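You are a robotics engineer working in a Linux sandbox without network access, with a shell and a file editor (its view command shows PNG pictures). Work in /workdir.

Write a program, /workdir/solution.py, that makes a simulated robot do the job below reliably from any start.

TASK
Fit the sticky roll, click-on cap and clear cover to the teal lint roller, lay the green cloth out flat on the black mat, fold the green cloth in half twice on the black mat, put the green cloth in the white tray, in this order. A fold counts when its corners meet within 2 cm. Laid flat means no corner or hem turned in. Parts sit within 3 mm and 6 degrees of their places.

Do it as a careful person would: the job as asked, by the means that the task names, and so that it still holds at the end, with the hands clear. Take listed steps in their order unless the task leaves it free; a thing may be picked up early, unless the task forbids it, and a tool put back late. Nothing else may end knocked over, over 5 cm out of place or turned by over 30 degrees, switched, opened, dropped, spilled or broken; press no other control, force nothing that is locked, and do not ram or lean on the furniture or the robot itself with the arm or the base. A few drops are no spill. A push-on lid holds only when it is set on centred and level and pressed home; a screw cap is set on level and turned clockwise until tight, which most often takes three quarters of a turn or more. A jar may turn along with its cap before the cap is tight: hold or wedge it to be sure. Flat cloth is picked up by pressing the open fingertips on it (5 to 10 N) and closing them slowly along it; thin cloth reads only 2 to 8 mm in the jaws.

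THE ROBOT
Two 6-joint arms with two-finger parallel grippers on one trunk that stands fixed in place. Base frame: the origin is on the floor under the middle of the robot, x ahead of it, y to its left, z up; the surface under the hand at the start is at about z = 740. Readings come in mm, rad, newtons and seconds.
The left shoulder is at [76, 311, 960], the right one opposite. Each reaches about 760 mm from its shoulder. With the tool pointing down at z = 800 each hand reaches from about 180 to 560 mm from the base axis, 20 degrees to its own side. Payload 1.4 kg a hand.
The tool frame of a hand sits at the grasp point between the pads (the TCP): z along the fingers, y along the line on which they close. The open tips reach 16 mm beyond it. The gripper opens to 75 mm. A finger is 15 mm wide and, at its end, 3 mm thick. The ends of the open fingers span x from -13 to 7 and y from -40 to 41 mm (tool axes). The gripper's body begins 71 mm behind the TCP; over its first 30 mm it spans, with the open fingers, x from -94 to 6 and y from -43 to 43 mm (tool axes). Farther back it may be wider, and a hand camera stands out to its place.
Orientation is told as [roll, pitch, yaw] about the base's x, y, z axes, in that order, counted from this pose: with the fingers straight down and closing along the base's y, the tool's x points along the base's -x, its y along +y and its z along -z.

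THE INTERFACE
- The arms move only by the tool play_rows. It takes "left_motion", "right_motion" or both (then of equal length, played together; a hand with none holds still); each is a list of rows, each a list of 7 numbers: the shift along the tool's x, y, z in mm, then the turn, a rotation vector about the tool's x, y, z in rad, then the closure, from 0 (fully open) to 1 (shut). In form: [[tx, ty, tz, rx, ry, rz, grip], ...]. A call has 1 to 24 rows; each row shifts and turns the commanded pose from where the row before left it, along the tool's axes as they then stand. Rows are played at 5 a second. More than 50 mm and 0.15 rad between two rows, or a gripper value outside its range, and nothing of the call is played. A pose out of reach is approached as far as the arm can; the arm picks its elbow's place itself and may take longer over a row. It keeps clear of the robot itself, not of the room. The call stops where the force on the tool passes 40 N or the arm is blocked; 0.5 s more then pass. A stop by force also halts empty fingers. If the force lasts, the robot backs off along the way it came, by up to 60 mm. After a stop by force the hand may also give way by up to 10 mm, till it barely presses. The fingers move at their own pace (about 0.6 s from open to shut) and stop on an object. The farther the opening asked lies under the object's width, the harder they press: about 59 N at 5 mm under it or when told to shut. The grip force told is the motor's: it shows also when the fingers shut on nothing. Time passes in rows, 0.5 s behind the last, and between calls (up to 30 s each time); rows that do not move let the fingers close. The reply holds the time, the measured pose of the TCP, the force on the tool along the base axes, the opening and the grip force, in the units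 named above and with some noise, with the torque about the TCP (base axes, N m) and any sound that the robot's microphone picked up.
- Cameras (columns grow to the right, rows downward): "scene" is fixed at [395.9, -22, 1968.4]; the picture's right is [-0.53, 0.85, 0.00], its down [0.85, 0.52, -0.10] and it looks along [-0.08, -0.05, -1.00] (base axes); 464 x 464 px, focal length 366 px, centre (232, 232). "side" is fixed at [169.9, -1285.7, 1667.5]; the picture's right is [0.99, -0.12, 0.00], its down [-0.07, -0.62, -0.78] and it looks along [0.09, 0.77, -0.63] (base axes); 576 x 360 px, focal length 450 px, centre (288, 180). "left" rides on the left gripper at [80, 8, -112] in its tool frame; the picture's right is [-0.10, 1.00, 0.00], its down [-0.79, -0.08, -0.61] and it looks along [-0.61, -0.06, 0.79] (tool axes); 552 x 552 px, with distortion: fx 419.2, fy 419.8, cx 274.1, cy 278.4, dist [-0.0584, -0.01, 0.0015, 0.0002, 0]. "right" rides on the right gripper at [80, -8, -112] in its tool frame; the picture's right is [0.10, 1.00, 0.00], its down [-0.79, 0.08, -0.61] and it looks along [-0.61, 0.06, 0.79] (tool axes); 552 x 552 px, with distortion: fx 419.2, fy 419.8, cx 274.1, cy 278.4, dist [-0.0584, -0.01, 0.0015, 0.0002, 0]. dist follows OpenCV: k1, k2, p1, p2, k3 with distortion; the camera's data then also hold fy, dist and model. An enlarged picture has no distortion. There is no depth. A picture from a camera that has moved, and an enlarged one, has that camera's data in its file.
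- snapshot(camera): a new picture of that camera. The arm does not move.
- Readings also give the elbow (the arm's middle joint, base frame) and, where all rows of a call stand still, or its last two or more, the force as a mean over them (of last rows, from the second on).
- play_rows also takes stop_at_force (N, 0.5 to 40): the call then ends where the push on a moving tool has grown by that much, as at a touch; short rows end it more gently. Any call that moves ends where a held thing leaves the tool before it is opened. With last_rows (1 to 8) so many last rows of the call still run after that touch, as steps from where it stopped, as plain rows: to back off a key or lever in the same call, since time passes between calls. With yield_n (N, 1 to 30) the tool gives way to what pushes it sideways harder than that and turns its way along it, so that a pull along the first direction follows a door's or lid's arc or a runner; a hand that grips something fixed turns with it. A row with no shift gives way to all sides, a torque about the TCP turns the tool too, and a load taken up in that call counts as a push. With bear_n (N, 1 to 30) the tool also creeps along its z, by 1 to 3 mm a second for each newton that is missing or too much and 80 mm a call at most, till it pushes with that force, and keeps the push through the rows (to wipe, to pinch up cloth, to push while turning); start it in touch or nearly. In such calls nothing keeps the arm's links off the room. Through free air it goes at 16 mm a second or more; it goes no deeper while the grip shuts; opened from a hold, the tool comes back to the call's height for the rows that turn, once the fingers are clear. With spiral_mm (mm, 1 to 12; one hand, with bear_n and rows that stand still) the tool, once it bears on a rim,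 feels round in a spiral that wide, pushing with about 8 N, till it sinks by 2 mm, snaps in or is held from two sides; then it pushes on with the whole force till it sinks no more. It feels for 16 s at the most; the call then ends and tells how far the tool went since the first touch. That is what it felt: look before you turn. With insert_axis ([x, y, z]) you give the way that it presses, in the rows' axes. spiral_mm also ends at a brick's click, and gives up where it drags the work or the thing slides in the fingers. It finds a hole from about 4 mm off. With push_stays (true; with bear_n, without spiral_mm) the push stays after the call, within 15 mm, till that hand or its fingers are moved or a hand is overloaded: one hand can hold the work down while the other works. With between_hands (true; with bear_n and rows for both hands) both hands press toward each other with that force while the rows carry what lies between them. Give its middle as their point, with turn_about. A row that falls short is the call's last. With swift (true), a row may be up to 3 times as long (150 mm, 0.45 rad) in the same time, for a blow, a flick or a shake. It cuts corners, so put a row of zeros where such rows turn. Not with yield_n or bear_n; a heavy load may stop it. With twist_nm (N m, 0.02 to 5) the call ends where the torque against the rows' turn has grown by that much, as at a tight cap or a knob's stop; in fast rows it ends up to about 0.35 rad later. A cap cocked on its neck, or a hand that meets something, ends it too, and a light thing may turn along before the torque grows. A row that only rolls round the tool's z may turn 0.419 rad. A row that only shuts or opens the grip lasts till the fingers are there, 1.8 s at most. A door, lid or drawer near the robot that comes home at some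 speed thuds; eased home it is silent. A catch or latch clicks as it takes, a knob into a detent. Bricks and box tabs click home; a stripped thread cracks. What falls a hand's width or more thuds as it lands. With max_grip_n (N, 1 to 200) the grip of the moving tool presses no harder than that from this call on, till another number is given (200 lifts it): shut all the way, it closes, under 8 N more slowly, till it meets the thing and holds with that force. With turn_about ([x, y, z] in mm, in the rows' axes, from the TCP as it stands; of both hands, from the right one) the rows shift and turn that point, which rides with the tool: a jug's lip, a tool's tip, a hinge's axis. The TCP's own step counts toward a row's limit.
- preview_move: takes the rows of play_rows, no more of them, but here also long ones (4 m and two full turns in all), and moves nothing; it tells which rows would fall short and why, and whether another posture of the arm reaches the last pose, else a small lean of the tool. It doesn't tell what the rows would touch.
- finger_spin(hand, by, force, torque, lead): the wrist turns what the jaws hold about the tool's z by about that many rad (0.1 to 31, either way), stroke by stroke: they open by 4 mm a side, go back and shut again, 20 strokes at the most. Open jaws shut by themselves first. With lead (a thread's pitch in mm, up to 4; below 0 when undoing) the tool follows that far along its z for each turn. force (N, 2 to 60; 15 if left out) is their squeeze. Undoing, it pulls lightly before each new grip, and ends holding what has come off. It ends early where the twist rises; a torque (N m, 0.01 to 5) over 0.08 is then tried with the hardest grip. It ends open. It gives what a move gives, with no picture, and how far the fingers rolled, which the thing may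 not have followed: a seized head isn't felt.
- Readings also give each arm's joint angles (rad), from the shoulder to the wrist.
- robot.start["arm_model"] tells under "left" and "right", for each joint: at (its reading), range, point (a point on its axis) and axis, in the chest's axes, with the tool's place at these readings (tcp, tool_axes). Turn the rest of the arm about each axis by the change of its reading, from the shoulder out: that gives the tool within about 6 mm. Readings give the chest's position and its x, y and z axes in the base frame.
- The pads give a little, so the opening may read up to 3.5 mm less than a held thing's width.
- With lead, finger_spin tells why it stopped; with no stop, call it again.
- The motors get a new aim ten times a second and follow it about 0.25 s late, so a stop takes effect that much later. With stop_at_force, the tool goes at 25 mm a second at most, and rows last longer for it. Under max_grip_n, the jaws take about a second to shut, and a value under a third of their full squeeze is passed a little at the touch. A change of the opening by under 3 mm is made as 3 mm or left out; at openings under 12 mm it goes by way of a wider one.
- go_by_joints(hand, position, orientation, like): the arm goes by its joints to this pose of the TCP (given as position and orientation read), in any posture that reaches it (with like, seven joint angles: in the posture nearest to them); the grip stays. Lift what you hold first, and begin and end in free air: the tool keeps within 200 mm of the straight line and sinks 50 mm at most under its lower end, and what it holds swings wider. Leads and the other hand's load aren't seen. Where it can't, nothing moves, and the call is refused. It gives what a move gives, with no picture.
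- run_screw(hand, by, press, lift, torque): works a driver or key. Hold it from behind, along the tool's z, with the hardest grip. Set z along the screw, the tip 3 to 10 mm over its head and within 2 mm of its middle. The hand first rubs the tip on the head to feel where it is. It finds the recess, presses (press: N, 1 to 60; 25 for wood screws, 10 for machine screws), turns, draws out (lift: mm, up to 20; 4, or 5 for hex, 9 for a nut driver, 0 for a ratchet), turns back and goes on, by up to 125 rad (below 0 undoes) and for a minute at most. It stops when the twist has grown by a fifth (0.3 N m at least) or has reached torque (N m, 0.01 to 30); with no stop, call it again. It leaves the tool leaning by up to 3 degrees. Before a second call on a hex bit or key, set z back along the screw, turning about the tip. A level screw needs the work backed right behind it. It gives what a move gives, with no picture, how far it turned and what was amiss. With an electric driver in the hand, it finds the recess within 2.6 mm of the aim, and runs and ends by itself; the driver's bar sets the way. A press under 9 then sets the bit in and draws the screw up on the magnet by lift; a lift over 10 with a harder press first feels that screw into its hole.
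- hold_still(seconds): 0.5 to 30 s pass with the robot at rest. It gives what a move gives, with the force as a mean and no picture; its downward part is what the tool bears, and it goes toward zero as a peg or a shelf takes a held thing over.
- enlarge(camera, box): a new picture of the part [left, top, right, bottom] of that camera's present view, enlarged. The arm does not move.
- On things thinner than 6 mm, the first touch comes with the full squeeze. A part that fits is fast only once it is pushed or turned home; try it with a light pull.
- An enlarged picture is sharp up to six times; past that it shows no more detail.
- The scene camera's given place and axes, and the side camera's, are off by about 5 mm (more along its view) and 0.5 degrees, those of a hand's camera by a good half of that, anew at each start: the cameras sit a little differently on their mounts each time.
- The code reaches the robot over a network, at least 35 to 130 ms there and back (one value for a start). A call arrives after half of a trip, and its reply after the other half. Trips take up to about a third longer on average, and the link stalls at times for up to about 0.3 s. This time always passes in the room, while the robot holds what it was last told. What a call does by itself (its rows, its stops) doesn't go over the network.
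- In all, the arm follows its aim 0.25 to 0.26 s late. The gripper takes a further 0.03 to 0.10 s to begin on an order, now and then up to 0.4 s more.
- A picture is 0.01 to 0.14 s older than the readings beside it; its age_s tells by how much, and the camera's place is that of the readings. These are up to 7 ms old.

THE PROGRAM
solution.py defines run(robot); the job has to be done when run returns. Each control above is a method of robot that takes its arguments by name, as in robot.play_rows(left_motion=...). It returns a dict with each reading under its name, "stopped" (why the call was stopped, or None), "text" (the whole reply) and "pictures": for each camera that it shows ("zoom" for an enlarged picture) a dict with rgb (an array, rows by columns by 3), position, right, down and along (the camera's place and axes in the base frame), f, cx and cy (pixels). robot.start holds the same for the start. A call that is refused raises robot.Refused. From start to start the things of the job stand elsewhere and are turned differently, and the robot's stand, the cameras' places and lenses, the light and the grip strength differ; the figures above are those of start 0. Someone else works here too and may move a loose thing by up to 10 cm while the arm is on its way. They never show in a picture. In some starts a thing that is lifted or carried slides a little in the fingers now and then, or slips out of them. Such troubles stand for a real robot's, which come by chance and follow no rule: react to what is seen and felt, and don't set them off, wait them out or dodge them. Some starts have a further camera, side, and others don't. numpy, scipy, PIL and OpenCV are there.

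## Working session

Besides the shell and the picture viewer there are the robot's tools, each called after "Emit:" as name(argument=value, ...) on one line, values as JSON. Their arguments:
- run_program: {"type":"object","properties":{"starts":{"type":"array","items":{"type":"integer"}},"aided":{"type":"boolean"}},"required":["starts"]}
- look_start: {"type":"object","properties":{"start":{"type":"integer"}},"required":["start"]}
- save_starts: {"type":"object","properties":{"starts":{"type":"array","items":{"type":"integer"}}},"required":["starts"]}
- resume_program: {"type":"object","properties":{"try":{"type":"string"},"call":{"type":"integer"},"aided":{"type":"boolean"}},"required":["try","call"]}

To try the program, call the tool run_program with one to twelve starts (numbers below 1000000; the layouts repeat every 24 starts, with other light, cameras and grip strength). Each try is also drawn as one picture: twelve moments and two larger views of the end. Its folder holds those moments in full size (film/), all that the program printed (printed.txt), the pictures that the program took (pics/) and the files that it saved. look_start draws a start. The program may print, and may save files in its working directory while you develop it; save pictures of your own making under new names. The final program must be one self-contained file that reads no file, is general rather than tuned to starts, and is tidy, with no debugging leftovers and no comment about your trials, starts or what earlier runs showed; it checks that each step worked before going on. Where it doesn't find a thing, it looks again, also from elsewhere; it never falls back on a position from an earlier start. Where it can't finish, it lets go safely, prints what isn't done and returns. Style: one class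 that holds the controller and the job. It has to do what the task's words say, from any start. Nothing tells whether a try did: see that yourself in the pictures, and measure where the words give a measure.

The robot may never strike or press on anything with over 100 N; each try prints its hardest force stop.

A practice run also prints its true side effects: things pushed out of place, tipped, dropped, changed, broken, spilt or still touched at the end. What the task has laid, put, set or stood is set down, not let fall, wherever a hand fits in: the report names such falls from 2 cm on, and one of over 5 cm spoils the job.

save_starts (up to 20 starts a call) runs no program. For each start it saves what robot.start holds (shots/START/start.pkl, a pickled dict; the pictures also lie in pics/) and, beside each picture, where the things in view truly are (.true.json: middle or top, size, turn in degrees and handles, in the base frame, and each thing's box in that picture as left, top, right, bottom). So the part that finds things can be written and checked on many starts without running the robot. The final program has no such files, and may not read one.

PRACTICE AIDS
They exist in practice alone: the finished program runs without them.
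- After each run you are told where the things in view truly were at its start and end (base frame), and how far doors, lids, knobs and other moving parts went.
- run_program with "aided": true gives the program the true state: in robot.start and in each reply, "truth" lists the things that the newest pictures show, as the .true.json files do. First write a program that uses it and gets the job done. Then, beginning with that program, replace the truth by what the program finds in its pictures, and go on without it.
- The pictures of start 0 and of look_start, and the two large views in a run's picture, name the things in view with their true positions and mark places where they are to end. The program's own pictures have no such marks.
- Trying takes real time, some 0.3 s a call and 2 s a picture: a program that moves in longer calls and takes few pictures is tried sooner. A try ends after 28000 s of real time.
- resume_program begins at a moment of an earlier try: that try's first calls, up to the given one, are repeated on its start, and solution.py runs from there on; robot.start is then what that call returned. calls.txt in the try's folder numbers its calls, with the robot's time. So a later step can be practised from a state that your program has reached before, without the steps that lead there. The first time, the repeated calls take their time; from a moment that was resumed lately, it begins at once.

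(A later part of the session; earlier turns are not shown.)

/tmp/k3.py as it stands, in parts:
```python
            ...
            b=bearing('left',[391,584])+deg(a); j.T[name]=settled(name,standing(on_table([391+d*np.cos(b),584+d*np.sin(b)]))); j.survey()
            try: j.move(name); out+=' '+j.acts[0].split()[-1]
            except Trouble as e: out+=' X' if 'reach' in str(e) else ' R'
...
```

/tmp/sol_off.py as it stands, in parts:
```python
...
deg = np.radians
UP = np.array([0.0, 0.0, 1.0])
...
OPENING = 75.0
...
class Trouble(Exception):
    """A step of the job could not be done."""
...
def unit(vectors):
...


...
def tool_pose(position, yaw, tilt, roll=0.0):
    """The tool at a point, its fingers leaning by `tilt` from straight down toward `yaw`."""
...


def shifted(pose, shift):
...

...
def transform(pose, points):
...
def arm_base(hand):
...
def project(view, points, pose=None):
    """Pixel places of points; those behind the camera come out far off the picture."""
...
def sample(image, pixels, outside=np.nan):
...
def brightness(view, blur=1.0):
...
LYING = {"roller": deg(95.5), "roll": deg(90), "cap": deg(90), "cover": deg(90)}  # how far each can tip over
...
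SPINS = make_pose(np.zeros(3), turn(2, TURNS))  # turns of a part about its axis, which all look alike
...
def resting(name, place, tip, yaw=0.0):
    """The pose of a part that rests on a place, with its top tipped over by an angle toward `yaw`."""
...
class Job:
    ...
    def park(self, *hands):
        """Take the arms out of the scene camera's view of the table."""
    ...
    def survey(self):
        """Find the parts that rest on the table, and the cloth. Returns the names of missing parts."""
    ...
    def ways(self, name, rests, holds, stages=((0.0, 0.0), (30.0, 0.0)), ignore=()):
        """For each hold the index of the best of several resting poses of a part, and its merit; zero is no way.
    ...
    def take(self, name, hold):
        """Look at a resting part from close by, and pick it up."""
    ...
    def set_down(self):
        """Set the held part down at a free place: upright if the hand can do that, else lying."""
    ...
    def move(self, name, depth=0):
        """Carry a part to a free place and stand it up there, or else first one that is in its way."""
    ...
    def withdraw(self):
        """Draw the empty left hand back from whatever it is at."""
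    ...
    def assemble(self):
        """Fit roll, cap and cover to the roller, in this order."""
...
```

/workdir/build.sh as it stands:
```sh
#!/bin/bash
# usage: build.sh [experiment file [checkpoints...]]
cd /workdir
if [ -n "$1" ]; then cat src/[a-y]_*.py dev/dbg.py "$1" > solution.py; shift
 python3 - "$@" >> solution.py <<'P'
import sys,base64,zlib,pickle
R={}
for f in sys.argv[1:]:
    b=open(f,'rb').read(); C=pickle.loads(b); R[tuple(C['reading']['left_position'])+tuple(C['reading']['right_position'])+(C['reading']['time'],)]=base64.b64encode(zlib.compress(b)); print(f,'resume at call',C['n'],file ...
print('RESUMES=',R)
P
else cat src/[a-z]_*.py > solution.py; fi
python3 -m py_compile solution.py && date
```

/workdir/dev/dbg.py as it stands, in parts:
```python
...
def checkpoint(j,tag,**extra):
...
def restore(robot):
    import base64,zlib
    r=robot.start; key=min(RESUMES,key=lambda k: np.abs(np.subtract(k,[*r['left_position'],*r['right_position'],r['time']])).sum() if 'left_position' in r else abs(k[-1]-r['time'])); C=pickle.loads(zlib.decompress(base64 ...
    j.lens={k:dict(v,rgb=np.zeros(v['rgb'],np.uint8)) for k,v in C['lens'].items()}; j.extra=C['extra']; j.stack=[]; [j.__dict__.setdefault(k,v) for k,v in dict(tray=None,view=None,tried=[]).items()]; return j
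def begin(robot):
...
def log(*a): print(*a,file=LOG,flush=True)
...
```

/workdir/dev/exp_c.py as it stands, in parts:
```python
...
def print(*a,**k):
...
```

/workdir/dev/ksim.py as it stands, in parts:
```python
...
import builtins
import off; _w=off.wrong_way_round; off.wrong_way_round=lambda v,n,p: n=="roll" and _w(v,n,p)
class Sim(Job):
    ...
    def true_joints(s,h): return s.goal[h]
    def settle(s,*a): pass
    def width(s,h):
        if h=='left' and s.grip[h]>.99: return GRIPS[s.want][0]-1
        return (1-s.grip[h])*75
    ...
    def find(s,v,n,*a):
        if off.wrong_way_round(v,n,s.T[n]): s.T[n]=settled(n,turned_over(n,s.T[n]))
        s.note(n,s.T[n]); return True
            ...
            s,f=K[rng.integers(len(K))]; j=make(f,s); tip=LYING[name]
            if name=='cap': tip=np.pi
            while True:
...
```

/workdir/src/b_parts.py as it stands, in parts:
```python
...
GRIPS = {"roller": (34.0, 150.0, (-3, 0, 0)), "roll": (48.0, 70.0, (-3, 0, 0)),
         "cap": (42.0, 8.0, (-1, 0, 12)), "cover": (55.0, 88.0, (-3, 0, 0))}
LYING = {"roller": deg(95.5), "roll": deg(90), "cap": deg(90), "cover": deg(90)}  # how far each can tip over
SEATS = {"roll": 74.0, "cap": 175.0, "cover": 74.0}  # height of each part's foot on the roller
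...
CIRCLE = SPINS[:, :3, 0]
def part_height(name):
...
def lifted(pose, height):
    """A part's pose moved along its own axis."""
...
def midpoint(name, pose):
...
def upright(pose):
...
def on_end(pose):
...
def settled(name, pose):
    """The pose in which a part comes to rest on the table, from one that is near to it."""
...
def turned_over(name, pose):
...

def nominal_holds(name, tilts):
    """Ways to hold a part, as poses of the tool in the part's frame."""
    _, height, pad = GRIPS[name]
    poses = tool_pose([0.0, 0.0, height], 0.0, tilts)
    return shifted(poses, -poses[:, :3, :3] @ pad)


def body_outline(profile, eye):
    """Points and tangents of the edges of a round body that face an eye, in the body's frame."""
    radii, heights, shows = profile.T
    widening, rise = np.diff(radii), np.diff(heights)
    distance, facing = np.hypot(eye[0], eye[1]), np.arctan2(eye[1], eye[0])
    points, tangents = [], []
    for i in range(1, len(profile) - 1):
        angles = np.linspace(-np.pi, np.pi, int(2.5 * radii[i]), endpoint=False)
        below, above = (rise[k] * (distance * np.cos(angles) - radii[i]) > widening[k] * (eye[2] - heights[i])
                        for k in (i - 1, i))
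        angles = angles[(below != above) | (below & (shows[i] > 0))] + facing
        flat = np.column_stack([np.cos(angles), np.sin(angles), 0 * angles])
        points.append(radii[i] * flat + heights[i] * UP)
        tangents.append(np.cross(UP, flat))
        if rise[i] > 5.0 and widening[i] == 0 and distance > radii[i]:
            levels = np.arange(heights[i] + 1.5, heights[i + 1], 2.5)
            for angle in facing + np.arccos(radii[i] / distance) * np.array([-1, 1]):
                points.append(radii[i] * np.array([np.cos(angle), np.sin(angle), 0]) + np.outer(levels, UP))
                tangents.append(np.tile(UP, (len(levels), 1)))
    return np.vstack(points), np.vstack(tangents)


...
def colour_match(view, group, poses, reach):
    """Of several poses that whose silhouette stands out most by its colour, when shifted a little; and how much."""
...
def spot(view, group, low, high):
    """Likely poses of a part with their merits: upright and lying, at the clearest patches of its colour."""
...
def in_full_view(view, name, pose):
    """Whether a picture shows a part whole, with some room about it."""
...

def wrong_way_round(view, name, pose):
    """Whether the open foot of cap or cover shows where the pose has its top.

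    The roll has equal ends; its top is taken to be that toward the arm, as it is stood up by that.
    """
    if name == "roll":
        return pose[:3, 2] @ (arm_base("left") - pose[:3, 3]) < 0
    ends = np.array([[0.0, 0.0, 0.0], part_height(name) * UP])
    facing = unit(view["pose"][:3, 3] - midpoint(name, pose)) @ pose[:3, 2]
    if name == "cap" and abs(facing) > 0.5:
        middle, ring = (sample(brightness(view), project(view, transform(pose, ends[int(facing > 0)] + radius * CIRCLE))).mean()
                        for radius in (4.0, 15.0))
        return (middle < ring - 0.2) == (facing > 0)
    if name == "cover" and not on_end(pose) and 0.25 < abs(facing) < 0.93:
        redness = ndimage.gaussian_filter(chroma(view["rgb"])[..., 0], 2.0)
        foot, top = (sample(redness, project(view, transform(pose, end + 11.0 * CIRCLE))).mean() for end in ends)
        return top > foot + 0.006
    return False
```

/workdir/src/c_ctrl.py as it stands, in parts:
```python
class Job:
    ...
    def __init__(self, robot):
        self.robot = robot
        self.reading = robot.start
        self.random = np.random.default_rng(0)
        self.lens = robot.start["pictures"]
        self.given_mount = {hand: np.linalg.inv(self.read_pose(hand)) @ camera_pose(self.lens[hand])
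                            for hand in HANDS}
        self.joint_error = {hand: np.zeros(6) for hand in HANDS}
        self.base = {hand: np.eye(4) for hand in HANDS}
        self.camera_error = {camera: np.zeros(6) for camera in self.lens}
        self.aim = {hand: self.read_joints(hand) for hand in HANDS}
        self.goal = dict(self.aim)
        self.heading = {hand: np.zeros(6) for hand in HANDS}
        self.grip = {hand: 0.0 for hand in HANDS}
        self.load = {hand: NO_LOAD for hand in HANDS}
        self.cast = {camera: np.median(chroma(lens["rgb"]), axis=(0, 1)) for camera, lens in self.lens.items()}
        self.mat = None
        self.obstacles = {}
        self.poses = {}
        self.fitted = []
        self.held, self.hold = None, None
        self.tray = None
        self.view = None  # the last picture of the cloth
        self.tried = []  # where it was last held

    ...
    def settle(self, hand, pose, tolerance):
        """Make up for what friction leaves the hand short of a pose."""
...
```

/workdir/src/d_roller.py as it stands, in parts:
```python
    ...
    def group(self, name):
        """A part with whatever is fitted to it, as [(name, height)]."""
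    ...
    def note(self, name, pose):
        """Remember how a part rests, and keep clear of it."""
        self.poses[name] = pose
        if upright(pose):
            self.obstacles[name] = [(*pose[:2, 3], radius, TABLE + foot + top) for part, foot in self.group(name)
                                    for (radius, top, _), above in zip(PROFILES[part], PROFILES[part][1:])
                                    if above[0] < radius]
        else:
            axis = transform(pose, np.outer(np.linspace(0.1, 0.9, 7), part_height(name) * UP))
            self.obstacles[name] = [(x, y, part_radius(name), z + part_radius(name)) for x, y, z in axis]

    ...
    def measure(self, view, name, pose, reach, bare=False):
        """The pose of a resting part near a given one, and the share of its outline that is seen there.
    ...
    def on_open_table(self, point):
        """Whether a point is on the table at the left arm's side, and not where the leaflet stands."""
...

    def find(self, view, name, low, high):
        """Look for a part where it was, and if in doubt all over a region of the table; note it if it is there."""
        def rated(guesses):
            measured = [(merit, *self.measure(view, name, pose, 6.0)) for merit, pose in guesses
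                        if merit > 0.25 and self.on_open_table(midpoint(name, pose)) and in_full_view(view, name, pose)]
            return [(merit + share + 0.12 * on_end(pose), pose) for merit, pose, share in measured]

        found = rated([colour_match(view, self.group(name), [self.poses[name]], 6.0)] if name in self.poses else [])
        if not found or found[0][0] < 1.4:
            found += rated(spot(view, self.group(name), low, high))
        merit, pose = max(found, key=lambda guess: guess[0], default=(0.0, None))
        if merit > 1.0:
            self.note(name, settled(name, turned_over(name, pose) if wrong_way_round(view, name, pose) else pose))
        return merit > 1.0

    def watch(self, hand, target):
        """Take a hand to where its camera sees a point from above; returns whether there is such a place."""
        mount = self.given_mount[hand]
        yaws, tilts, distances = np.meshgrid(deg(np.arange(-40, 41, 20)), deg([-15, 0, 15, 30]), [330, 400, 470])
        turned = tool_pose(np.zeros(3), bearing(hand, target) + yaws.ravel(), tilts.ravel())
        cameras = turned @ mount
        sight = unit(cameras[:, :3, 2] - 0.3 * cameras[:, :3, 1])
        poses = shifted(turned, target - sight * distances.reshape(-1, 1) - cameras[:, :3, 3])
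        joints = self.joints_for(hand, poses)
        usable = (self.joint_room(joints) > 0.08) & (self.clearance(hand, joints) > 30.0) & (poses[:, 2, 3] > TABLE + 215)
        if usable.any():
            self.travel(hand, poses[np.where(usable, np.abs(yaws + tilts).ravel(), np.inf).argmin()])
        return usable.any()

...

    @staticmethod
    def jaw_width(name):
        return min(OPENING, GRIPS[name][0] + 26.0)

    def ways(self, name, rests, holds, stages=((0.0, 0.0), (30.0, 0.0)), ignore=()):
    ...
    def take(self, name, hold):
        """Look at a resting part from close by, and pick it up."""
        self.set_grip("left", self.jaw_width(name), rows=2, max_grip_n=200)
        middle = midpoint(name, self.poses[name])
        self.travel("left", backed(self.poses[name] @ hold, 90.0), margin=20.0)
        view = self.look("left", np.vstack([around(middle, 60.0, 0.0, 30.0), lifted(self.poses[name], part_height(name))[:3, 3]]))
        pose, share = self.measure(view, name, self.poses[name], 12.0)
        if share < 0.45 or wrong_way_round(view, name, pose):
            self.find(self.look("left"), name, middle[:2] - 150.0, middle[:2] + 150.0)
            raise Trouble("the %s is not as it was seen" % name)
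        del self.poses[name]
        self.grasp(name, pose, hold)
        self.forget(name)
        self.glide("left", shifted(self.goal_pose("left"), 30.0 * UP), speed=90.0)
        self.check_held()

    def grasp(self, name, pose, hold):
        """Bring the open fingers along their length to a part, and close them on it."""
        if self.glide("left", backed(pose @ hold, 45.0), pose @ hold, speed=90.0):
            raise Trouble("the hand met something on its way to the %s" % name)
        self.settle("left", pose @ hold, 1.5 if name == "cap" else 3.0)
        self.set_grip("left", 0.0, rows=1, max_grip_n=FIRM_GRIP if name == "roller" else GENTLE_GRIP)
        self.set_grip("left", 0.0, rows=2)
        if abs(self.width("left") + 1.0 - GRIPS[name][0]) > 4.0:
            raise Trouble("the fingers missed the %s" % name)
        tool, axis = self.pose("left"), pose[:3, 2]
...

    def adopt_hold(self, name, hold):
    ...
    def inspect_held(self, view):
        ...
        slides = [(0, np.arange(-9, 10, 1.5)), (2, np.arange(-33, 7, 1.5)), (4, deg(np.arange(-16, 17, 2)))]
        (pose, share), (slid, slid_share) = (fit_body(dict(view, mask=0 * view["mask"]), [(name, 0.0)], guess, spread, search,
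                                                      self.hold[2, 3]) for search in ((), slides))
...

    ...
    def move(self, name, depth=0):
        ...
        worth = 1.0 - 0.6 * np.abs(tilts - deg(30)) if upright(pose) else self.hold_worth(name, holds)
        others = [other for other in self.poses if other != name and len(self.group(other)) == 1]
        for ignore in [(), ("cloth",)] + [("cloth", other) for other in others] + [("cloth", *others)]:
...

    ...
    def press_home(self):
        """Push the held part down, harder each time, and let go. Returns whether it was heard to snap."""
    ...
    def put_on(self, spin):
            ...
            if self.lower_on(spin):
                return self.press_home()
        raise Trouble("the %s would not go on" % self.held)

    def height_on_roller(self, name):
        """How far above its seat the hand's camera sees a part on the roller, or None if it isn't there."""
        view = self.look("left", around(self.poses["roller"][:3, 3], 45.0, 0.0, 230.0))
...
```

View /workdir/dev/t.png

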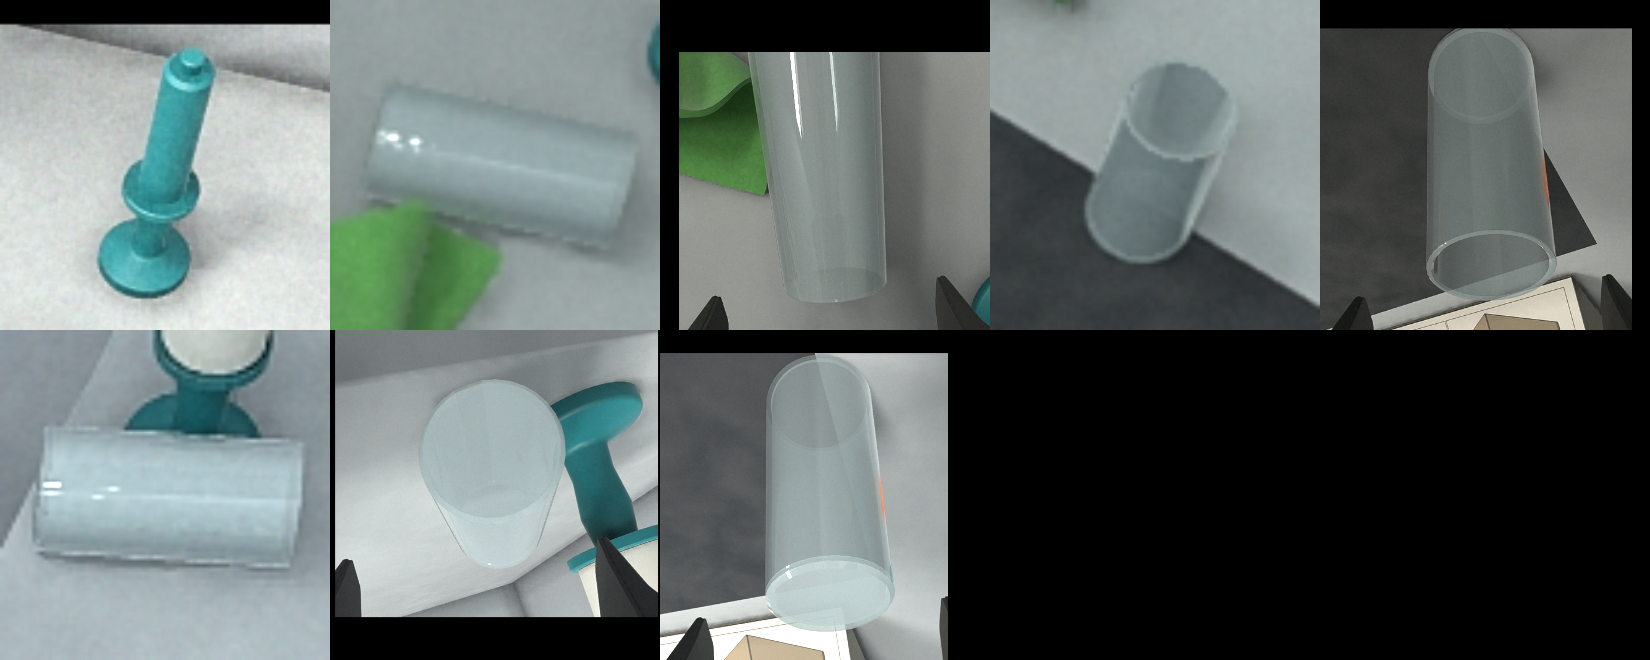

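```bash
cd /workdir && python3 - <<'P'
s=open('src/b_parts.py').read()
s=s.replace('''         "cap": (42.0, 8.0, (-1, 0, 12)), "cover": (55.0, 88.0, (-3, 0, 0))}
''','''         "cap": (42.0, 8.0, (-1, 0, 12)), "cover": (55.0, 88.0, (-3, 0, 0)),
         "roller with roll": (16.0, 181.0, (-1, 0, 12)), "roller with cap": (42.0, 183.0, (-1, 0, 12))}
''')
a=s.index('def nominal_holds'); b=s.index('def body_outline')
s=s[:a]+s[b:]
a=s.index('def wrong_way_round')
s=s[:a]+'''def hollow_shows(view, pose):
    """Whether the open side of the cap faces the camera."""
    facing = unit(view["pose"][:3, 3] - pose[:3, 3]) @ pose[:3, 2]
    face = lifted(pose, part_height("cap") * (facing > 0))
    middle, ring = (sample(brightness(view), project(view, transform(face, radius * CIRCLE))).mean() for radius in (4.0, 15.0))
    return middle < ring - 0.2
'''
open('src/b_parts.py','w').write(s)

s=open('src/d_roller.py').read()
a=s.index('    def find(self'); b=s.index('    def watch(self')
s=s[:a]+'''    def wrong_way_round(self, view, name, pose):
        """Whether a part's foot is where a pose has its top.

        The cap shows that. The cover is taken to be as it was, and else like the roll, whose ends are
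        equal, to have its top toward the arm, as it is stood up by that.
        """
        axis, facing = pose[:3, 2], unit(view["pose"][:3, 3] - pose[:3, 3]) @ pose[:3, 2]
        before = self.poses[name][:3, 2] @ axis if name in self.poses else 0.0
        if name == "cap" and abs(facing) > 0.5:
            return hollow_shows(view, pose) == (facing > 0)
        if name in ("cap", "cover") and abs(before) > 0.5:
            return before < 0
        return name != "roller" and axis @ (arm_base("left") - midpoint(name, pose)) < 0

    def find(self, view, name, low, high):
        """Look for a part where it was, and if in doubt all over a region of the table; note it if it is there."""
        def rated(guesses):
            measured = [(merit, *self.measure(view, name, pose, 6.0)) for merit, pose in guesses
                        if merit > 0.25 and self.on_open_table(midpoint(name, pose))]
            return [(merit + share + 0.12 * on_end(pose), pose) for merit, pose, share in measured]

        found = rated([colour_match(view, self.group(name), [self.poses[name]], 6.0)] if name in self.poses else [])
        if not found or found[0][0] < 1.4:
            found += rated(spot(view, self.group(name), low, high))
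        merit, pose = max(found, key=lambda guess: guess[0], default=(0.0, None))
        if merit < 1.0 or not (in_full_view(view, name, pose) or merit > 1.4 and upright(pose)):
            return False
        self.note(name, settled(name, turned_over(name, pose) if self.wrong_way_round(view, name, pose) else pose))
        return True

'''+s[b:]
s=s.replace('''        if share < 0.45 or wrong_way_round(view, name, pose):''','''        if share < 0.45 or name == "cap" and self.wrong_way_round(view, name, pose):''')
s=s.replace('''    @staticmethod
    def jaw_width(name):
        return min(OPENING, GRIPS[name][0] + 26.0)
''','''    def grip_on(self, name):
        return GRIPS["roller with " + self.fitted[-1] if name == "roller" and self.fitted else name]

    def jaw_width(self, name):
        return min(OPENING, self.grip_on(name)[0] + 26.0)

    def holds(self, name, tilts):
        """Ways to hold a part, as poses of the tool in the part's frame; loose parts are held by the nearer end."""
        _, height, pad = self.grip_on(name)
        heights = np.where((np.abs(tilts) > deg(92)) & (name != "roller"), part_height(name) - height, height)
        poses = tool_pose(np.outer(heights, UP), 0.0, tilts)
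        return shifted(poses, -poses[:, :3, :3] @ pad)
''')
s=s.replace('nominal_holds(name, tilts)','self.holds(name, tilts)').replace('GRIPS[name][0]) > 4.0','self.grip_on(name)[0]) > 4.0')
s=s.replace('''self.settle("left", pose @ hold, 1.5 if name == "cap" else 3.0)''','''self.settle("left", pose @ hold, 1.5 if self.grip_on(name)[2][2] else 3.0)''')
s=s.replace('''dict(view, mask=0 * view["mask"]), [(name, 0.0)], guess''','''dict(view, mask=0 * view["mask"]), self.group(name), guess''')
s=s.replace(''' if other != name and len(self.group(other)) == 1]''',''' if other != name]''')
s=s.replace('''        self.poses[name] = pose
        if upright(pose):''','''        self.poses[name] = pose
        if not on_end(pose):
            self.toppled.add(name)
        if upright(pose):''')
s=s.replace('''                return self.press_home()
        raise Trouble("the %s would not go on" % self.held)''','''                return self.press_home()
        if self.held == "cover" and "cover" in self.toppled:
            self.adopt_hold("cover", turned_over("cover", np.eye(4)) @ self.hold)
            raise Trouble("the cover seems to be upside down")
        raise Trouble("the %s would not go on" % self.held)''')
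open('src/d_roller.py','w').write(s)
s=open('src/c_ctrl.py').read()
s=s.replace("        self.fitted = []\n","        self.fitted, self.toppled = [], set()\n")
open('src/c_ctrl.py','w').write(s)
s=open('dev/ksim.py').read()
s=s.replace('import off; _w=off.wrong_way_round; off.wrong_way_round=lambda v,n,p: n=="roll" and _w(v,n,p)','import off')
s=s.replace('if off.wrong_way_round(v,n,s.T[n])','if n=="roll" and s.T[n][:3,2]@(arm_base("left")-midpoint(n,s.T[n]))<0')
s=s.replace("GRIPS[s.want][0]","s.grip_on(s.want)[0]").replace("    def settle(s,*a): pass","    def settle(s,*a): pass\n    def wrong_way_round(s,*a): return False")
s=s.replace("if name=='cap': tip=np.pi","if name=='cap' or len(sys.argv)>4: tip=np.pi")
open('dev/ksim.py','w').write(s)
P
sed -i "s/j.acts\[0\].split()\[-1\]/j.acts[0][5:].replace('roller ','R').replace(name,'')/" /tmp/k3.py
(timeout 280 python3 dev/ksim.py cover 8 5 inv > /tmp/a.txt 2>&1; timeout 280 python3 dev/ksim.py cover 8 6 >> /tmp/a.txt 2>&1 &  timeout 280 python3 /tmp/k3.py > /tmp/b.txt 2>&1; timeout 280 python3 dev/ksim.py cap 6 2 >> /tmp/b.txt;  wait); cat /tmp/a.txt /tmp/b.txt | sed 's/take //g; s/roll [0-9]*, FIT, cap [0-9]*, FIT//' | cut -c1-150
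```

```text
OK   s10 r540 a11 rel-88 gap137 | cover 110, put 100, cover 75, put 0, roller 55, put 0, , cover 30, FIT | [] rows 575 cpu 2 route 0.2 over 15
OK   s12 r342 a-31 rel-150 gap165 | cover 115, put 90, cover 70, put 0, roller 40, put 0, , cover 30, FIT | [] rows 573 cpu 2 route 0.1 over 11
OK   s3 r563 a41 rel-80 gap172 | cover 105, put 90, cover 60, put 0, roller 30, put 0, , cover 30, FIT | [] rows 594 cpu 3 route 0.8 over 51
OK   s10 r458 a26 rel176 gap103 | cover 110, put 100, cover 75, put 0, roller 55, put 0, , cover 30, FIT | [] rows 580 cpu 2 route 0.1 over 15
OK   s23 r401 a44 rel159 gap187 | cover 105, put 100, cover 65, put 0, roller 30, put 0, , cover 30, FIT | [] rows 593 cpu 3 route 0.7 over 107
OK   s8 r507 a43 rel-141 gap299 | cover 105, put 100, cover 60, put 0, , cover 35, FIT | [] rows 498 cpu 3 route 0.7 over 67
OK   s8 r557 a-33 rel108 gap107 | cover 105, put 100, cover 60, put 0, , cover 35, FIT | [] rows 491 cpu 3 route 0.4 over 16
OK   s14 r330 a10 rel-33 gap2 | cover 105, put 100, cover 65, put 0, , cover 35, FIT | [] rows 506 cpu 3 route 0.2 over 63
OK   s7 r419 a-2 rel-43 gap26 | cover 105, put 90, cover 65, put 0, roller 30, put 0, , cover 30, FIT | [] rows 596 cpu 3 route 0.4 over 16
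OK   s8 r587 a22 rel41 gap127 | cover 105, put 90, cover 60, put 0, , cover 35, FIT | [] rows 507 cpu 4 route 1.3 over 111
OK   s12 r507 a-24 rel-137 gap128 | cover 45, put 0, roller 40, put 0, , cover 30, FIT | [] rows 461 cpu 1 route 0.1 over 13
OK   s5 r551 a-34 rel-153 gap75 | cover 55, put 0, roller 30, put 0, , cover 30, FIT | [] rows 472 cpu 2 route 0.2 over 5
OK   s9 r534 a-31 rel-75 gap169 | cover 80, put 8, roller 45, put 0, , cover 30, FIT | [] rows 471 cpu 1 route 0.2 over 13
OK   s13 r551 a4 rel42 gap6 | roller 30, put 0, roll 30, put 0, cover 110, put 90, cover 90, put 90, cover 45, put 0, , cover 30, FIT | [] rows 737 cp
OK   s12 r470 a-25 rel157 gap133 | cover 45, put 0, roller 40, put 0, , cover 30, FIT | [] rows 464 cpu 1 route 0.1 over 8
OK   s1 r402 a46 rel-95 gap109 | cover 60, put 0, roller 30, put 0, , cover 30, FIT | [] rows 459 cpu 2 route 0.5 over 57
1 cap 57  R30 R30 R30 R30 R30  45  40  45  40  45  45  40  35  45 R30 R30 R30 R30
1 cap 65  R30 R30  0  5  0  40  40  40  40  40  40  45  35  40  0  5  0 R30
1 cap 80  R30  10  5  5  5  45  35  40  30  40  35  40  30  40  5  5  5  10
1 cover 63  R30 R30 R30  5  20  55  55  50  40  35  45  50  50  55  60  5 R30 R30
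1 cover 80   15  15  15  10  10  60  55  40  30  30  35  50  55  50  10  10  15  15
OK   s13 r408 a38 rel175 gap55 | cap 135, put 100, cap 70, put 25, roller 30, put 0, , cover 30, FIT | [] rows 549 cpu 4 route 0.7 over 62
OK   s4 r486 a31 rel-143 gap185 | cap 135, put 100, cap 75, put 25, roller 30, put 0, , cover 50, FIT | [] rows 595 cpu 5 route 1.1 over 68
OK   s14 r401 a24 rel-2 gap105 | cap 135, put 100, cap 55, put 8, roll 70, put 0, , cover 35, FIT | [] rows 598 cpu 4 route 0.2 over 114
OK   s0 r369 a4 rel57 gap0 | cap 135, put 100, cap 85, put 90, cap 40, put 8, roller 30, put 0, , cover 30, FIT | [] rows 712 cpu 8 route 0.8 over 75
OK   s23 r495 a52 rel14 gap301 | cap 135, put 100, cap 70, put 25, roller 30, put 0, , cover 60, put 0, cover 30, FIT | [] rows 681 cpu 6 route 0.8 ov
OK   s6 r432 a-18 rel-37 gap14 | cap 135, put 100, cap 55, put 8, roller 30, put 0, , cover 30, FIT | [] rows 574 cpu 3 route 0.3 over 44
```

```bash
cd /workdir && sed -i 's/dict(tray=None,view=None,tried=\[\])/dict(tray=None,view=None,tried=[],toppled=set())/' dev/dbg.py && cat > dev/e9.py <<'P'
@guarded
def run(j):
    j.poses={k:p for k,p in j.poses.items() if upright(p)}
    j.assemble(); j.park(); print('assembled')
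P
cat dev/tr_asm.py dev/e9.py > dev/exp_c.py; ls runs/047_start0/ck_see* | sort -V | head -8; ./build.sh dev/exp_c.py runs/047_start10/ck_see_s199.pkl runs/047_start7/ck_see_s87.pkl runs/047_start12/ck_see_s204.pkl $(ls runs/047_start0/ck_see* | sort -V | tail -20 | head -1)
```

```text
runs/047_start0/ck_see_s5.pkl
runs/047_start0/ck_see_s59.pkl
runs/047_start0/ck_see_s75.pkl
runs/047_start0/ck_see_s92.pkl
runs/047_start0/ck_see_s129.pkl
runs/047_start0/ck_see_s146.pkl
runs/047_start0/ck_see_s147.pkl
runs/047_start0/ck_see_s148.pkl
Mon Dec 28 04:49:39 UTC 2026runs/047_start10/ck_see_s199.pkl resume at call 199
runs/047_start7/ck_see_s87.pkl resume at call 87
runs/047_start12/ck_see_s204.pkl resume at call 204
runs/047_start0/ck_see_s146.pkl resume at call 146
```

Emit:
resume_program(try="047_start0", call=146, aided=true)

```text
start 0: the program ran to its end; ended at 446 s after 115 calls; force stops 0; side effects: none; picture: runs/048_start0/film.png
truly, at the start (base frame, mm): teal lint roller middle [488.0, 79.0, 832.0], turned -100.0 degrees; sticky roll middle [644.0, 99.0, 790.0], turned -118.0 degrees; clear cover middle [478.0, 184.0, 800.0], turned -87.0 degrees; click-on cap middle [652.0, 204.0, 746.0], turned 73.0 degrees; green cloth middle [329.0, 167.0, 762.0], its own corners [[237.0, 199.0, 747.0], [329.0, 122.0, 741.0], [275.0, 91.0, 776.0], [427.0, 289.0, 746.0]], 23% lying open; black mat top [475.0, -205.0, 740.0], turned -90.0 degrees; cloth tray top [385.0, -585.0, 744.0], turned -90.0 degrees
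truly, at the end (base frame, mm): teal lint roller middle [450.0, 498.0, 832.0], turned -36.0 degrees; sticky roll middle [450.0, 499.0, 864.0], turned -103.0 degrees; clear cover middle [450.0, 498.0, 874.0], turned -41.0 degrees; click-on cap middle [450.0, 498.0, 921.0], turned 144.0 degrees; green cloth middle [329.0, 167.0, 762.0], its own corners [[237.0, 199.0, 747.0], [329.0, 122.0, 741.0], [273.0, 94.0, 775.0], [427.0, 289.0, 746.0]], 23% lying open; black mat top [475.0, -205.0, 740.0], turned -90.0 degrees; cloth tray top [385.0, -585.0, 744.0], turned -90.0 degrees; white tray middle [385.0, -585.0, 752.0], turned -90.0 degrees
assembled
```

Emit:
resume_program(try="047_start10", call=199, aided=true)

```text
start 10: the program ran to its end; ended at 423 s after 68 calls; force stops 0; side effects: none; picture: runs/049_start10/film.png
truly, at the start (base frame, mm): teal lint roller middle [704.0, 245.0, 832.0], turned -62.0 degrees; sticky roll middle [409.0, 236.0, 790.0], turned -163.0 degrees; clear cover middle [560.0, 373.0, 800.0], turned 46.0 degrees; click-on cap middle [554.0, 166.0, 746.0], turned -78.0 degrees; green cloth middle [298.0, 296.0, 764.0], its own corners [[204.0, 338.0, 767.0], [288.0, 255.0, 742.0], [229.0, 246.0, 757.0], [365.0, 434.0, 746.0]], 23% lying open; black mat top [425.0, -105.0, 740.0], turned -90.0 degrees; cloth tray top [335.0, -485.0, 744.0], turned -90.0 degrees
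truly, at the end (base frame, mm): teal lint roller middle [396.0, 603.0, 832.0], turned -14.0 degrees; sticky roll middle [396.0, 604.0, 864.0], turned -108.0 degrees; clear cover middle [396.0, 605.0, 874.0], turned -101.0 degrees; click-on cap middle [396.0, 603.0, 921.0], turned -12.0 degrees; green cloth middle [298.0, 296.0, 764.0], its own corners [[204.0, 338.0, 767.0], [288.0, 255.0, 742.0], [229.0, 246.0, 757.0], [367.0, 433.0, 744.0]], 23% lying open; black mat top [425.0, -105.0, 740.0], turned -90.0 degrees; cloth tray top [335.0, -485.0, 744.0], turned -90.0 degrees; white tray middle [335.0, -485.0, 752.0], turned -90.0 degrees
assembled
```

Emit:
resume_program(try="047_start7", call=87, aided=true)

```text
start 7: the program ran to its end; ended at 302 s after 107 calls; force stops 0; side effects: none; picture: runs/050_start7/film.png
truly, at the start (base frame, mm): teal lint roller middle [426.0, 212.0, 832.0], turned -102.0 degrees; sticky roll middle [699.0, 214.0, 790.0], turned -99.0 degrees; clear cover middle [478.0, 319.0, 800.0], turned 89.0 degrees; click-on cap middle [589.0, 167.0, 746.0], turned -170.0 degrees; green cloth middle [298.0, 323.0, 763.0], its own corners [[213.0, 367.0, 758.0], [284.0, 287.0, 742.0], [217.0, 294.0, 761.0], [384.0, 453.0, 743.0]], 22% lying open; black mat top [425.0, -105.0, 740.0], turned -90.0 degrees; cloth tray top [335.0, -485.0, 744.0], turned -90.0 degrees
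truly, at the end (base frame, mm): teal lint roller middle [389.0, 595.0, 832.0], turned -48.0 degrees; sticky roll middle [390.0, 596.0, 864.0], turned -48.0 degrees; clear cover middle [391.0, 596.0, 874.0], turned 131.0 degrees; click-on cap middle [389.0, 595.0, 921.0], turned -112.0 degrees; green cloth middle [300.0, 324.0, 762.0], its own corners [[216.0, 374.0, 762.0], [284.0, 287.0, 742.0], [224.0, 299.0, 763.0], [381.0, 453.0, 742.0]], 23% lying open; black mat top [425.0, -105.0, 740.0], turned -90.0 degrees; cloth tray top [335.0, -485.0, 744.0], turned -90.0 degrees; white tray middle [335.0, -485.0, 752.0], turned -90.0 degrees
assembled
```

```bash
cd /workdir && cat > dev/e10.py <<'P'
# lay parts over on purpose, forget about them, then let the program recover
@guarded
def run(j):
    rng=np.random.default_rng(int(abs(j.mat[0])*1000)); j.survey()
    which=['roller','cap'] if j.mat[1]>-80 else ['roll','cover']
    for name in which:
      try:
        if name=='cap':
            j.wrong_way_round=lambda v,n,p: j.poses[n][:3,2]@p[:3,2]<0 if n in j.poses else False
            j.note('cap',settled('cap',turned_over('cap',j.poses['cap'])))
            for _ in range(3):
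                if not upright(j.poses['cap']): j.move('cap')
            del j.wrong_way_round
        else:
            tilts=deg(np.array([60.,65,70])); H=j.holds(name,tilts); sp,m=j.ways(name,j.poses[name]@SPINS,H)
            if m.max()==0: log('no way',name); continue
            j.take(name,SPINS[sp[m.argmax()]]@H[m.argmax()])
            j.attitudes=lambda n,place: [resting(n,place,LYING[n],rng.uniform(-np.pi,np.pi,1)) for _ in range(30)]
            j.set_down(); del j.attitudes
        j.poses.pop(name)
      except Trouble as e: log('setup trouble',e); j.withdraw()
    log('SETUP DONE'); checkpoint(j,'setup')
    j.assemble(); j.park(); print('assembled')
P
cat dev/tr_asm.py dev/e10.py > dev/exp_c.py; ./build.sh dev/exp_c.py
```

```text
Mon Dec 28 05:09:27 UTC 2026
```

Emit:
run_program(starts=[1,2,4,6,11,13], aided=true)

```text
start 1: the program crashed; ended at 181 s after 99 calls; force stops 0; side effects: none; picture: runs/051_start1/film.png
truly, at the start (base frame, mm): teal lint roller middle [517.0, 256.0, 832.0], turned -90.0 degrees; sticky roll middle [554.0, 386.0, 790.0], turned -176.0 degrees; clear cover middle [763.0, 245.0, 800.0], turned -118.0 degrees; click-on cap middle [592.0, 293.0, 746.0], turned 97.0 degrees; green cloth middle [345.0, 325.0, 762.0], its own corners [[265.0, 375.0, 749.0], [332.0, 283.0, 741.0], [306.0, 234.0, 775.0], [436.0, 426.0, 742.0]], 23% lying open; black mat top [475.0, -55.0, 740.0], turned -90.0 degrees; cloth tray top [385.0, -435.0, 744.0], turned -90.0 degrees
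truly, at the end (base frame, mm): teal lint roller middle [374.0, 604.0, 766.0], turned 59.0 degrees; sticky roll middle [554.0, 386.0, 790.0], turned -176.0 degrees; clear cover middle [763.0, 245.0, 800.0], turned -118.0 degrees; click-on cap middle [444.0, 117.0, 746.0], turned -168.0 degrees; green cloth middle [345.0, 325.0, 762.0], its own corners [[265.0, 375.0, 749.0], [332.0, 283.0, 741.0], [306.0, 234.0, 775.0], [436.0, 426.0, 742.0]], 23% lying open; black mat top [475.0, -55.0, 740.0], turned -90.0 degrees; cloth tray top [385.0, -435.0, 744.0], turned -90.0 degrees; mailer leaflet middle [824.0, -55.0, 873.0], turned -90.0 degrees; white tray middle [385.0, -435.0, 752.0], turned -90.0 degrees
Traceback (most recent call last):
  File "solution.py", line 2308, in run
    log('SETUP DONE'); checkpoint(j,'setup')
                       ~~~~~~~~~~^^^^^^^^^^^
  File "solution.py", line 2228, in checkpoint
    dump('ck_'+tag,dict(state=state(j),lens=lens,n=j.robot.n,T=j.robot.T,extra=extra,reading={k:v for k,v in j.reading.items() if k!='pictures'})); tag.startswith("see") or log("checkpoint",tag,"at call",j.robot.n)
    ~~~~^^^^^^^^^^^^^^^^^^^^^^^^^^^^^^^^^^^^^^^^^^^^^^^^^^^^^^^^^^^^^^^^^^^^^^^^^^^^^^^^^^^^^^^^^^^^^^^^^^^^^^^^^^^^^^^^^^^^^^^^^^^^^^^^^^^^^^^^^^
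  File "solution.py", line 2218, in dump
    def dump(name,x): pickle.dump(x,open(name+'.pkl','wb'))
                      ~~~~~~~~~~~^^^^^^^^^^^^^^^^^^^^^^^^^^
AttributeError: Can't get local object 'run.<locals>.<lambda>'
Traceback (most recent call last):
  File "solution.py", line 2260, in run
    if j: dump('data',dict(state=state(j),v=VIEWS))
          ~~~~^^^^^^^^^^^^^^^^^^^^^^^^^^^^^^^^^^^^^
  File "solution.py", line 2218, in dump
    def dump(name,x): pickle.dump(x,open(name+'.pkl','wb'))
                      ~~~~~~~~~~~^^^^^^^^^^^^^^^^^^^^^^^^^^
AttributeError: Can't get local object 'run.<locals>.<lambda>'

start 2: the program ran to its end; ended at 364 s after 236 calls; force stops 0; side effects: none; picture: runs/051_start2/film.png
truly, at the start (base frame, mm): teal lint roller middle [486.0, 203.0, 832.0], turned 127.0 degrees; sticky roll middle [593.0, 225.0, 790.0], turned -106.0 degrees; clear cover middle [513.0, 314.0, 800.0], turned -78.0 degrees; click-on cap middle [681.0, 181.0, 746.0], turned -32.0 degrees; green cloth middle [346.0, 246.0, 764.0], its own corners [[261.0, 278.0, 743.0], [341.0, 206.0, 741.0], [277.0, 197.0, 757.0], [433.0, 372.0, 745.0]], 22% lying open; black mat top [475.0, -105.0, 740.0], turned -90.0 degrees; cloth tray top [385.0, -485.0, 744.0], turned -90.0 degrees
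truly, at the end (base frame, mm): teal lint roller middle [425.0, 511.0, 832.0], turned 166.0 degrees; sticky roll middle [424.0, 510.0, 864.0], turned -70.0 degrees; clear cover middle [425.0, 510.0, 874.0], turned -1.0 degrees; click-on cap middle [425.0, 511.0, 921.0], turned 15.0 degrees; green cloth middle [346.0, 246.0, 764.0], its own corners [[261.0, 278.0, 743.0], [341.0, 206.0, 741.0], [277.0, 197.0, 757.0], [433.0, 372.0, 745.0]], 22% lying open; black mat top [475.0, -105.0, 740.0], turned -90.0 degrees; cloth tray top [385.0, -485.0, 744.0], turned -90.0 degrees; white tray middle [385.0, -485.0, 752.0], turned -90.0 degrees
assembled

start 4: the program crashed; ended at 140 s after 80 calls; force stops 0; side effects: lint cover is still touched; picture: runs/051_start4/film.png
truly, at the start (base frame, mm): teal lint roller middle [469.0, 142.0, 832.0], turned -165.0 degrees; sticky roll middle [498.0, 253.0, 790.0], turned 178.0 degrees; clear cover middle [700.0, 204.0, 800.0], turned 6.0 degrees; click-on cap middle [621.0, 195.0, 746.0], turned -82.0 degrees; green cloth middle [335.0, 234.0, 764.0], its own corners [[251.0, 278.0, 752.0], [326.0, 193.0, 741.0], [267.0, 188.0, 768.0], [415.0, 364.0, 744.0]], 22% lying open; black mat top [475.0, -155.0, 740.0], turned -90.0 degrees; cloth tray top [385.0, -535.0, 744.0], turned -90.0 degrees
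truly, at the end (base frame, mm): teal lint roller middle [469.0, 142.0, 832.0], turned -165.0 degrees; sticky roll middle [356.0, -17.0, 764.0], turned 127.0 degrees; clear cover middle [700.0, 204.0, 825.0], turned 6.0 degrees; click-on cap middle [621.0, 195.0, 746.0], turned -82.0 degrees; green cloth middle [335.0, 234.0, 764.0], its own corners [[251.0, 278.0, 752.0], [326.0, 193.0, 741.0], [267.0, 188.0, 768.0], [415.0, 364.0, 744.0]], 22% lying open; black mat top [475.0, -155.0, 740.0], turned -90.0 degrees; cloth tray top [385.0, -535.0, 744.0], turned -90.0 degrees; mailer leaflet middle [824.0, -155.0, 873.0], turned -90.0 degrees; white tray middle [385.0, -535.0, 752.0], turned -90.0 degrees
Traceback (most recent call last):
  File "solution.py", line 2308, in run
    log('SETUP DONE'); checkpoint(j,'setup')
                       ~~~~~~~~~~^^^^^^^^^^^
  File "solution.py", line 2228, in checkpoint
    dump('ck_'+tag,dict(state=state(j),lens=lens,n=j.robot.n,T=j.robot.T,extra=extra,reading={k:v for k,v in j.reading.items() if k!='pictures'})); tag.startswith("see") or log("checkpoint",tag,"at call",j.robot.n)
    ~~~~^^^^^^^^^^^^^^^^^^^^^^^^^^^^^^^^^^^^^^^^^^^^^^^^^^^^^^^^^^^^^^^^^^^^^^^^^^^^^^^^^^^^^^^^^^^^^^^^^^^^^^^^^^^^^^^^^^^^^^^^^^^^^^^^^^^^^^^^^^
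  File "solution.py", line 2218, in dump
    def dump(name,x): pickle.dump(x,open(name+'.pkl','wb'))
                      ~~~~~~~~~~~^^^^^^^^^^^^^^^^^^^^^^^^^^
AttributeError: Can't get local object 'run.<locals>.<lambda>'
Traceback (most recent call last):
  File "solution.py", line 2260, in run
    if j: dump('data',dict(state=state(j),v=VIEWS))
          ~~~~^^^^^^^^^^^^^^^^^^^^^^^^^^^^^^^^^^^^^
  File "solution.py", line 2218, in dump
    def dump(name,x): pickle.dump(x,open(name+'.pkl','wb'))
                      ~~~~~~~~~~~^^^^^^^^^^^^^^^^^^^^^^^^^^
AttributeError: Can't get local object 'run.<locals>.<lambda>'

start 6: the program ran to its end; ended at 445 s after 295 calls; force stops 0; side effects: none; picture: runs/051_start6/film.png
truly, at the start (base frame, mm): teal lint roller middle [489.0, 229.0, 832.0], turned 110.0 degrees; sticky roll middle [536.0, 339.0, 790.0], turned -42.0 degrees; clear cover middle [597.0, 251.0, 800.0], turned -68.0 degrees; click-on cap middle [481.0, 440.0, 746.0], turned 120.0 degrees; green cloth middle [332.0, 335.0, 763.0], its own corners [[244.0, 374.0, 742.0], [328.0, 300.0, 742.0], [258.0, 300.0, 756.0], [427.0, 454.0, 745.0]], 22% lying open; black mat top [475.0, -55.0, 740.0], turned -90.0 degrees; cloth tray top [385.0, -435.0, 744.0], turned -90.0 degrees
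truly, at the end (base frame, mm): teal lint roller middle [318.0, 650.0, 832.0], turned -77.0 degrees; sticky roll middle [318.0, 651.0, 864.0], turned 9.0 degrees; clear cover middle [318.0, 651.0, 874.0], turned -6.0 degrees; click-on cap middle [318.0, 650.0, 921.0], turned -177.0 degrees; green cloth middle [332.0, 335.0, 763.0], its own corners [[244.0, 374.0, 742.0], [328.0, 300.0, 742.0], [258.0, 300.0, 756.0], [427.0, 454.0, 745.0]], 22% lying open; black mat top [475.0, -55.0, 740.0], turned -90.0 degrees; cloth tray top [385.0, -435.0, 744.0], turned -90.0 degrees; white tray middle [385.0, -435.0, 752.0], turned -90.0 degrees
assembled

start 11: the program ran to its end; ended at 378 s after 230 calls; force stops 0; side effects: none; picture: runs/051_start11/film.png
truly, at the start (base frame, mm): teal lint roller middle [491.0, 156.0, 832.0], turned -5.0 degrees; sticky roll middle [377.0, 161.0, 790.0], turned -8.0 degrees; clear cover middle [666.0, 253.0, 800.0], turned -137.0 degrees; click-on cap middle [565.0, 199.0, 746.0], turned 2.0 degrees; green cloth middle [289.0, 289.0, 765.0], its own corners [[206.0, 331.0, 756.0], [280.0, 254.0, 742.0], [219.0, 246.0, 770.0], [374.0, 415.0, 743.0]], 22% lying open; black mat top [425.0, -105.0, 740.0], turned -90.0 degrees; cloth tray top [335.0, -485.0, 744.0], turned -90.0 degrees
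truly, at the end (base frame, mm): teal lint roller middle [404.0, 576.0, 832.0], turned 52.0 degrees; sticky roll middle [405.0, 577.0, 864.0], turned 57.0 degrees; clear cover middle [405.0, 578.0, 874.0], turned -106.0 degrees; click-on cap middle [404.0, 576.0, 921.0], turned 54.0 degrees; green cloth middle [289.0, 289.0, 765.0], its own corners [[206.0, 331.0, 756.0], [280.0, 254.0, 742.0], [219.0, 246.0, 770.0], [374.0, 415.0, 743.0]], 22% lying open; black mat top [425.0, -105.0, 740.0], turned -90.0 degrees; cloth tray top [335.0, -485.0, 744.0], turned -90.0 degrees; white tray middle [335.0, -485.0, 752.0], turned -90.0 degrees
Looking at the roller: the cover slipped out of the fingers
Trying again: the cover is not on the roller
assembled

start 13: the program crashed; ended at 115 s after 66 calls; force stops 0; side effects: lint stem is still touched; picture: runs/051_start13/film.png
truly, at the start (base frame, mm): teal lint roller middle [526.0, 257.0, 832.0], turned -102.0 degrees; sticky roll middle [539.0, 374.0, 790.0], turned -121.0 degrees; clear cover middle [552.0, 459.0, 800.0], turned -175.0 degrees; click-on cap middle [608.0, 214.0, 746.0], turned -87.0 degrees; green cloth middle [349.0, 347.0, 762.0], its own corners [[258.0, 377.0, 742.0], [349.0, 308.0, 742.0], [276.0, 302.0, 772.0], [446.0, 470.0, 744.0]], 24% lying open; black mat top [475.0, -55.0, 740.0], turned -90.0 degrees; cloth tray top [385.0, -435.0, 744.0], turned -90.0 degrees
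truly, at the end (base frame, mm): teal lint roller middle [521.0, 257.0, 856.0], turned -102.0 degrees; sticky roll middle [539.0, 374.0, 790.0], turned -121.0 degrees; clear cover middle [552.0, 459.0, 800.0], turned -175.0 degrees; click-on cap middle [608.0, 214.0, 746.0], turned -87.0 degrees; green cloth middle [349.0, 347.0, 762.0], its own corners [[258.0, 377.0, 742.0], [349.0, 308.0, 742.0], [276.0, 302.0, 772.0], [446.0, 470.0, 744.0]], 24% lying open; black mat top [475.0, -55.0, 740.0], turned -90.0 degrees; cloth tray top [385.0, -435.0, 744.0], turned -90.0 degrees; white tray middle [385.0, -435.0, 752.0], turned -90.0 degrees; mailer leaflet middle [824.0, -55.0, 873.0], turned -90.0 degrees
Traceback (most recent call last):
  File "solution.py", line 2308, in run
    log('SETUP DONE'); checkpoint(j,'setup')
                       ~~~~~~~~~~^^^^^^^^^^^
  File "solution.py", line 2228, in checkpoint
    dump('ck_'+tag,dict(state=state(j),lens=lens,n=j.robot.n,T=j.robot.T,extra=extra,reading={k:v for k,v in j.reading.items() if k!='pictures'})); tag.startswith("see") or log("checkpoint",tag,"at call",j.robot.n)
    ~~~~^^^^^^^^^^^^^^^^^^^^^^^^^^^^^^^^^^^^^^^^^^^^^^^^^^^^^^^^^^^^^^^^^^^^^^^^^^^^^^^^^^^^^^^^^^^^^^^^^^^^^^^^^^^^^^^^^^^^^^^^^^^^^^^^^^^^^^^^^^
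  File "solution.py", line 2218, in dump
    def dump(name,x): pickle.dump(x,open(name+'.pkl','wb'))
                      ~~~~~~~~~~~^^^^^^^^^^^^^^^^^^^^^^^^^^
AttributeError: Can't get local object 'run.<locals>.<lambda>'
Traceback (most recent call last):
  File "solution.py", line 2260, in run
    if j: dump('data',dict(state=state(j),v=VIEWS))
          ~~~~^^^^^^^^^^^^^^^^^^^^^^^^^^^^^^^^^^^^^
  File "solution.py", line 2218, in dump
    def dump(name,x): pickle.dump(x,open(name+'.pkl','wb'))
                      ~~~~~~~~~~~^^^^^^^^^^^^^^^^^^^^^^^^^^
AttributeError: Can't get local object 'run.<locals>.<lambda>'
```

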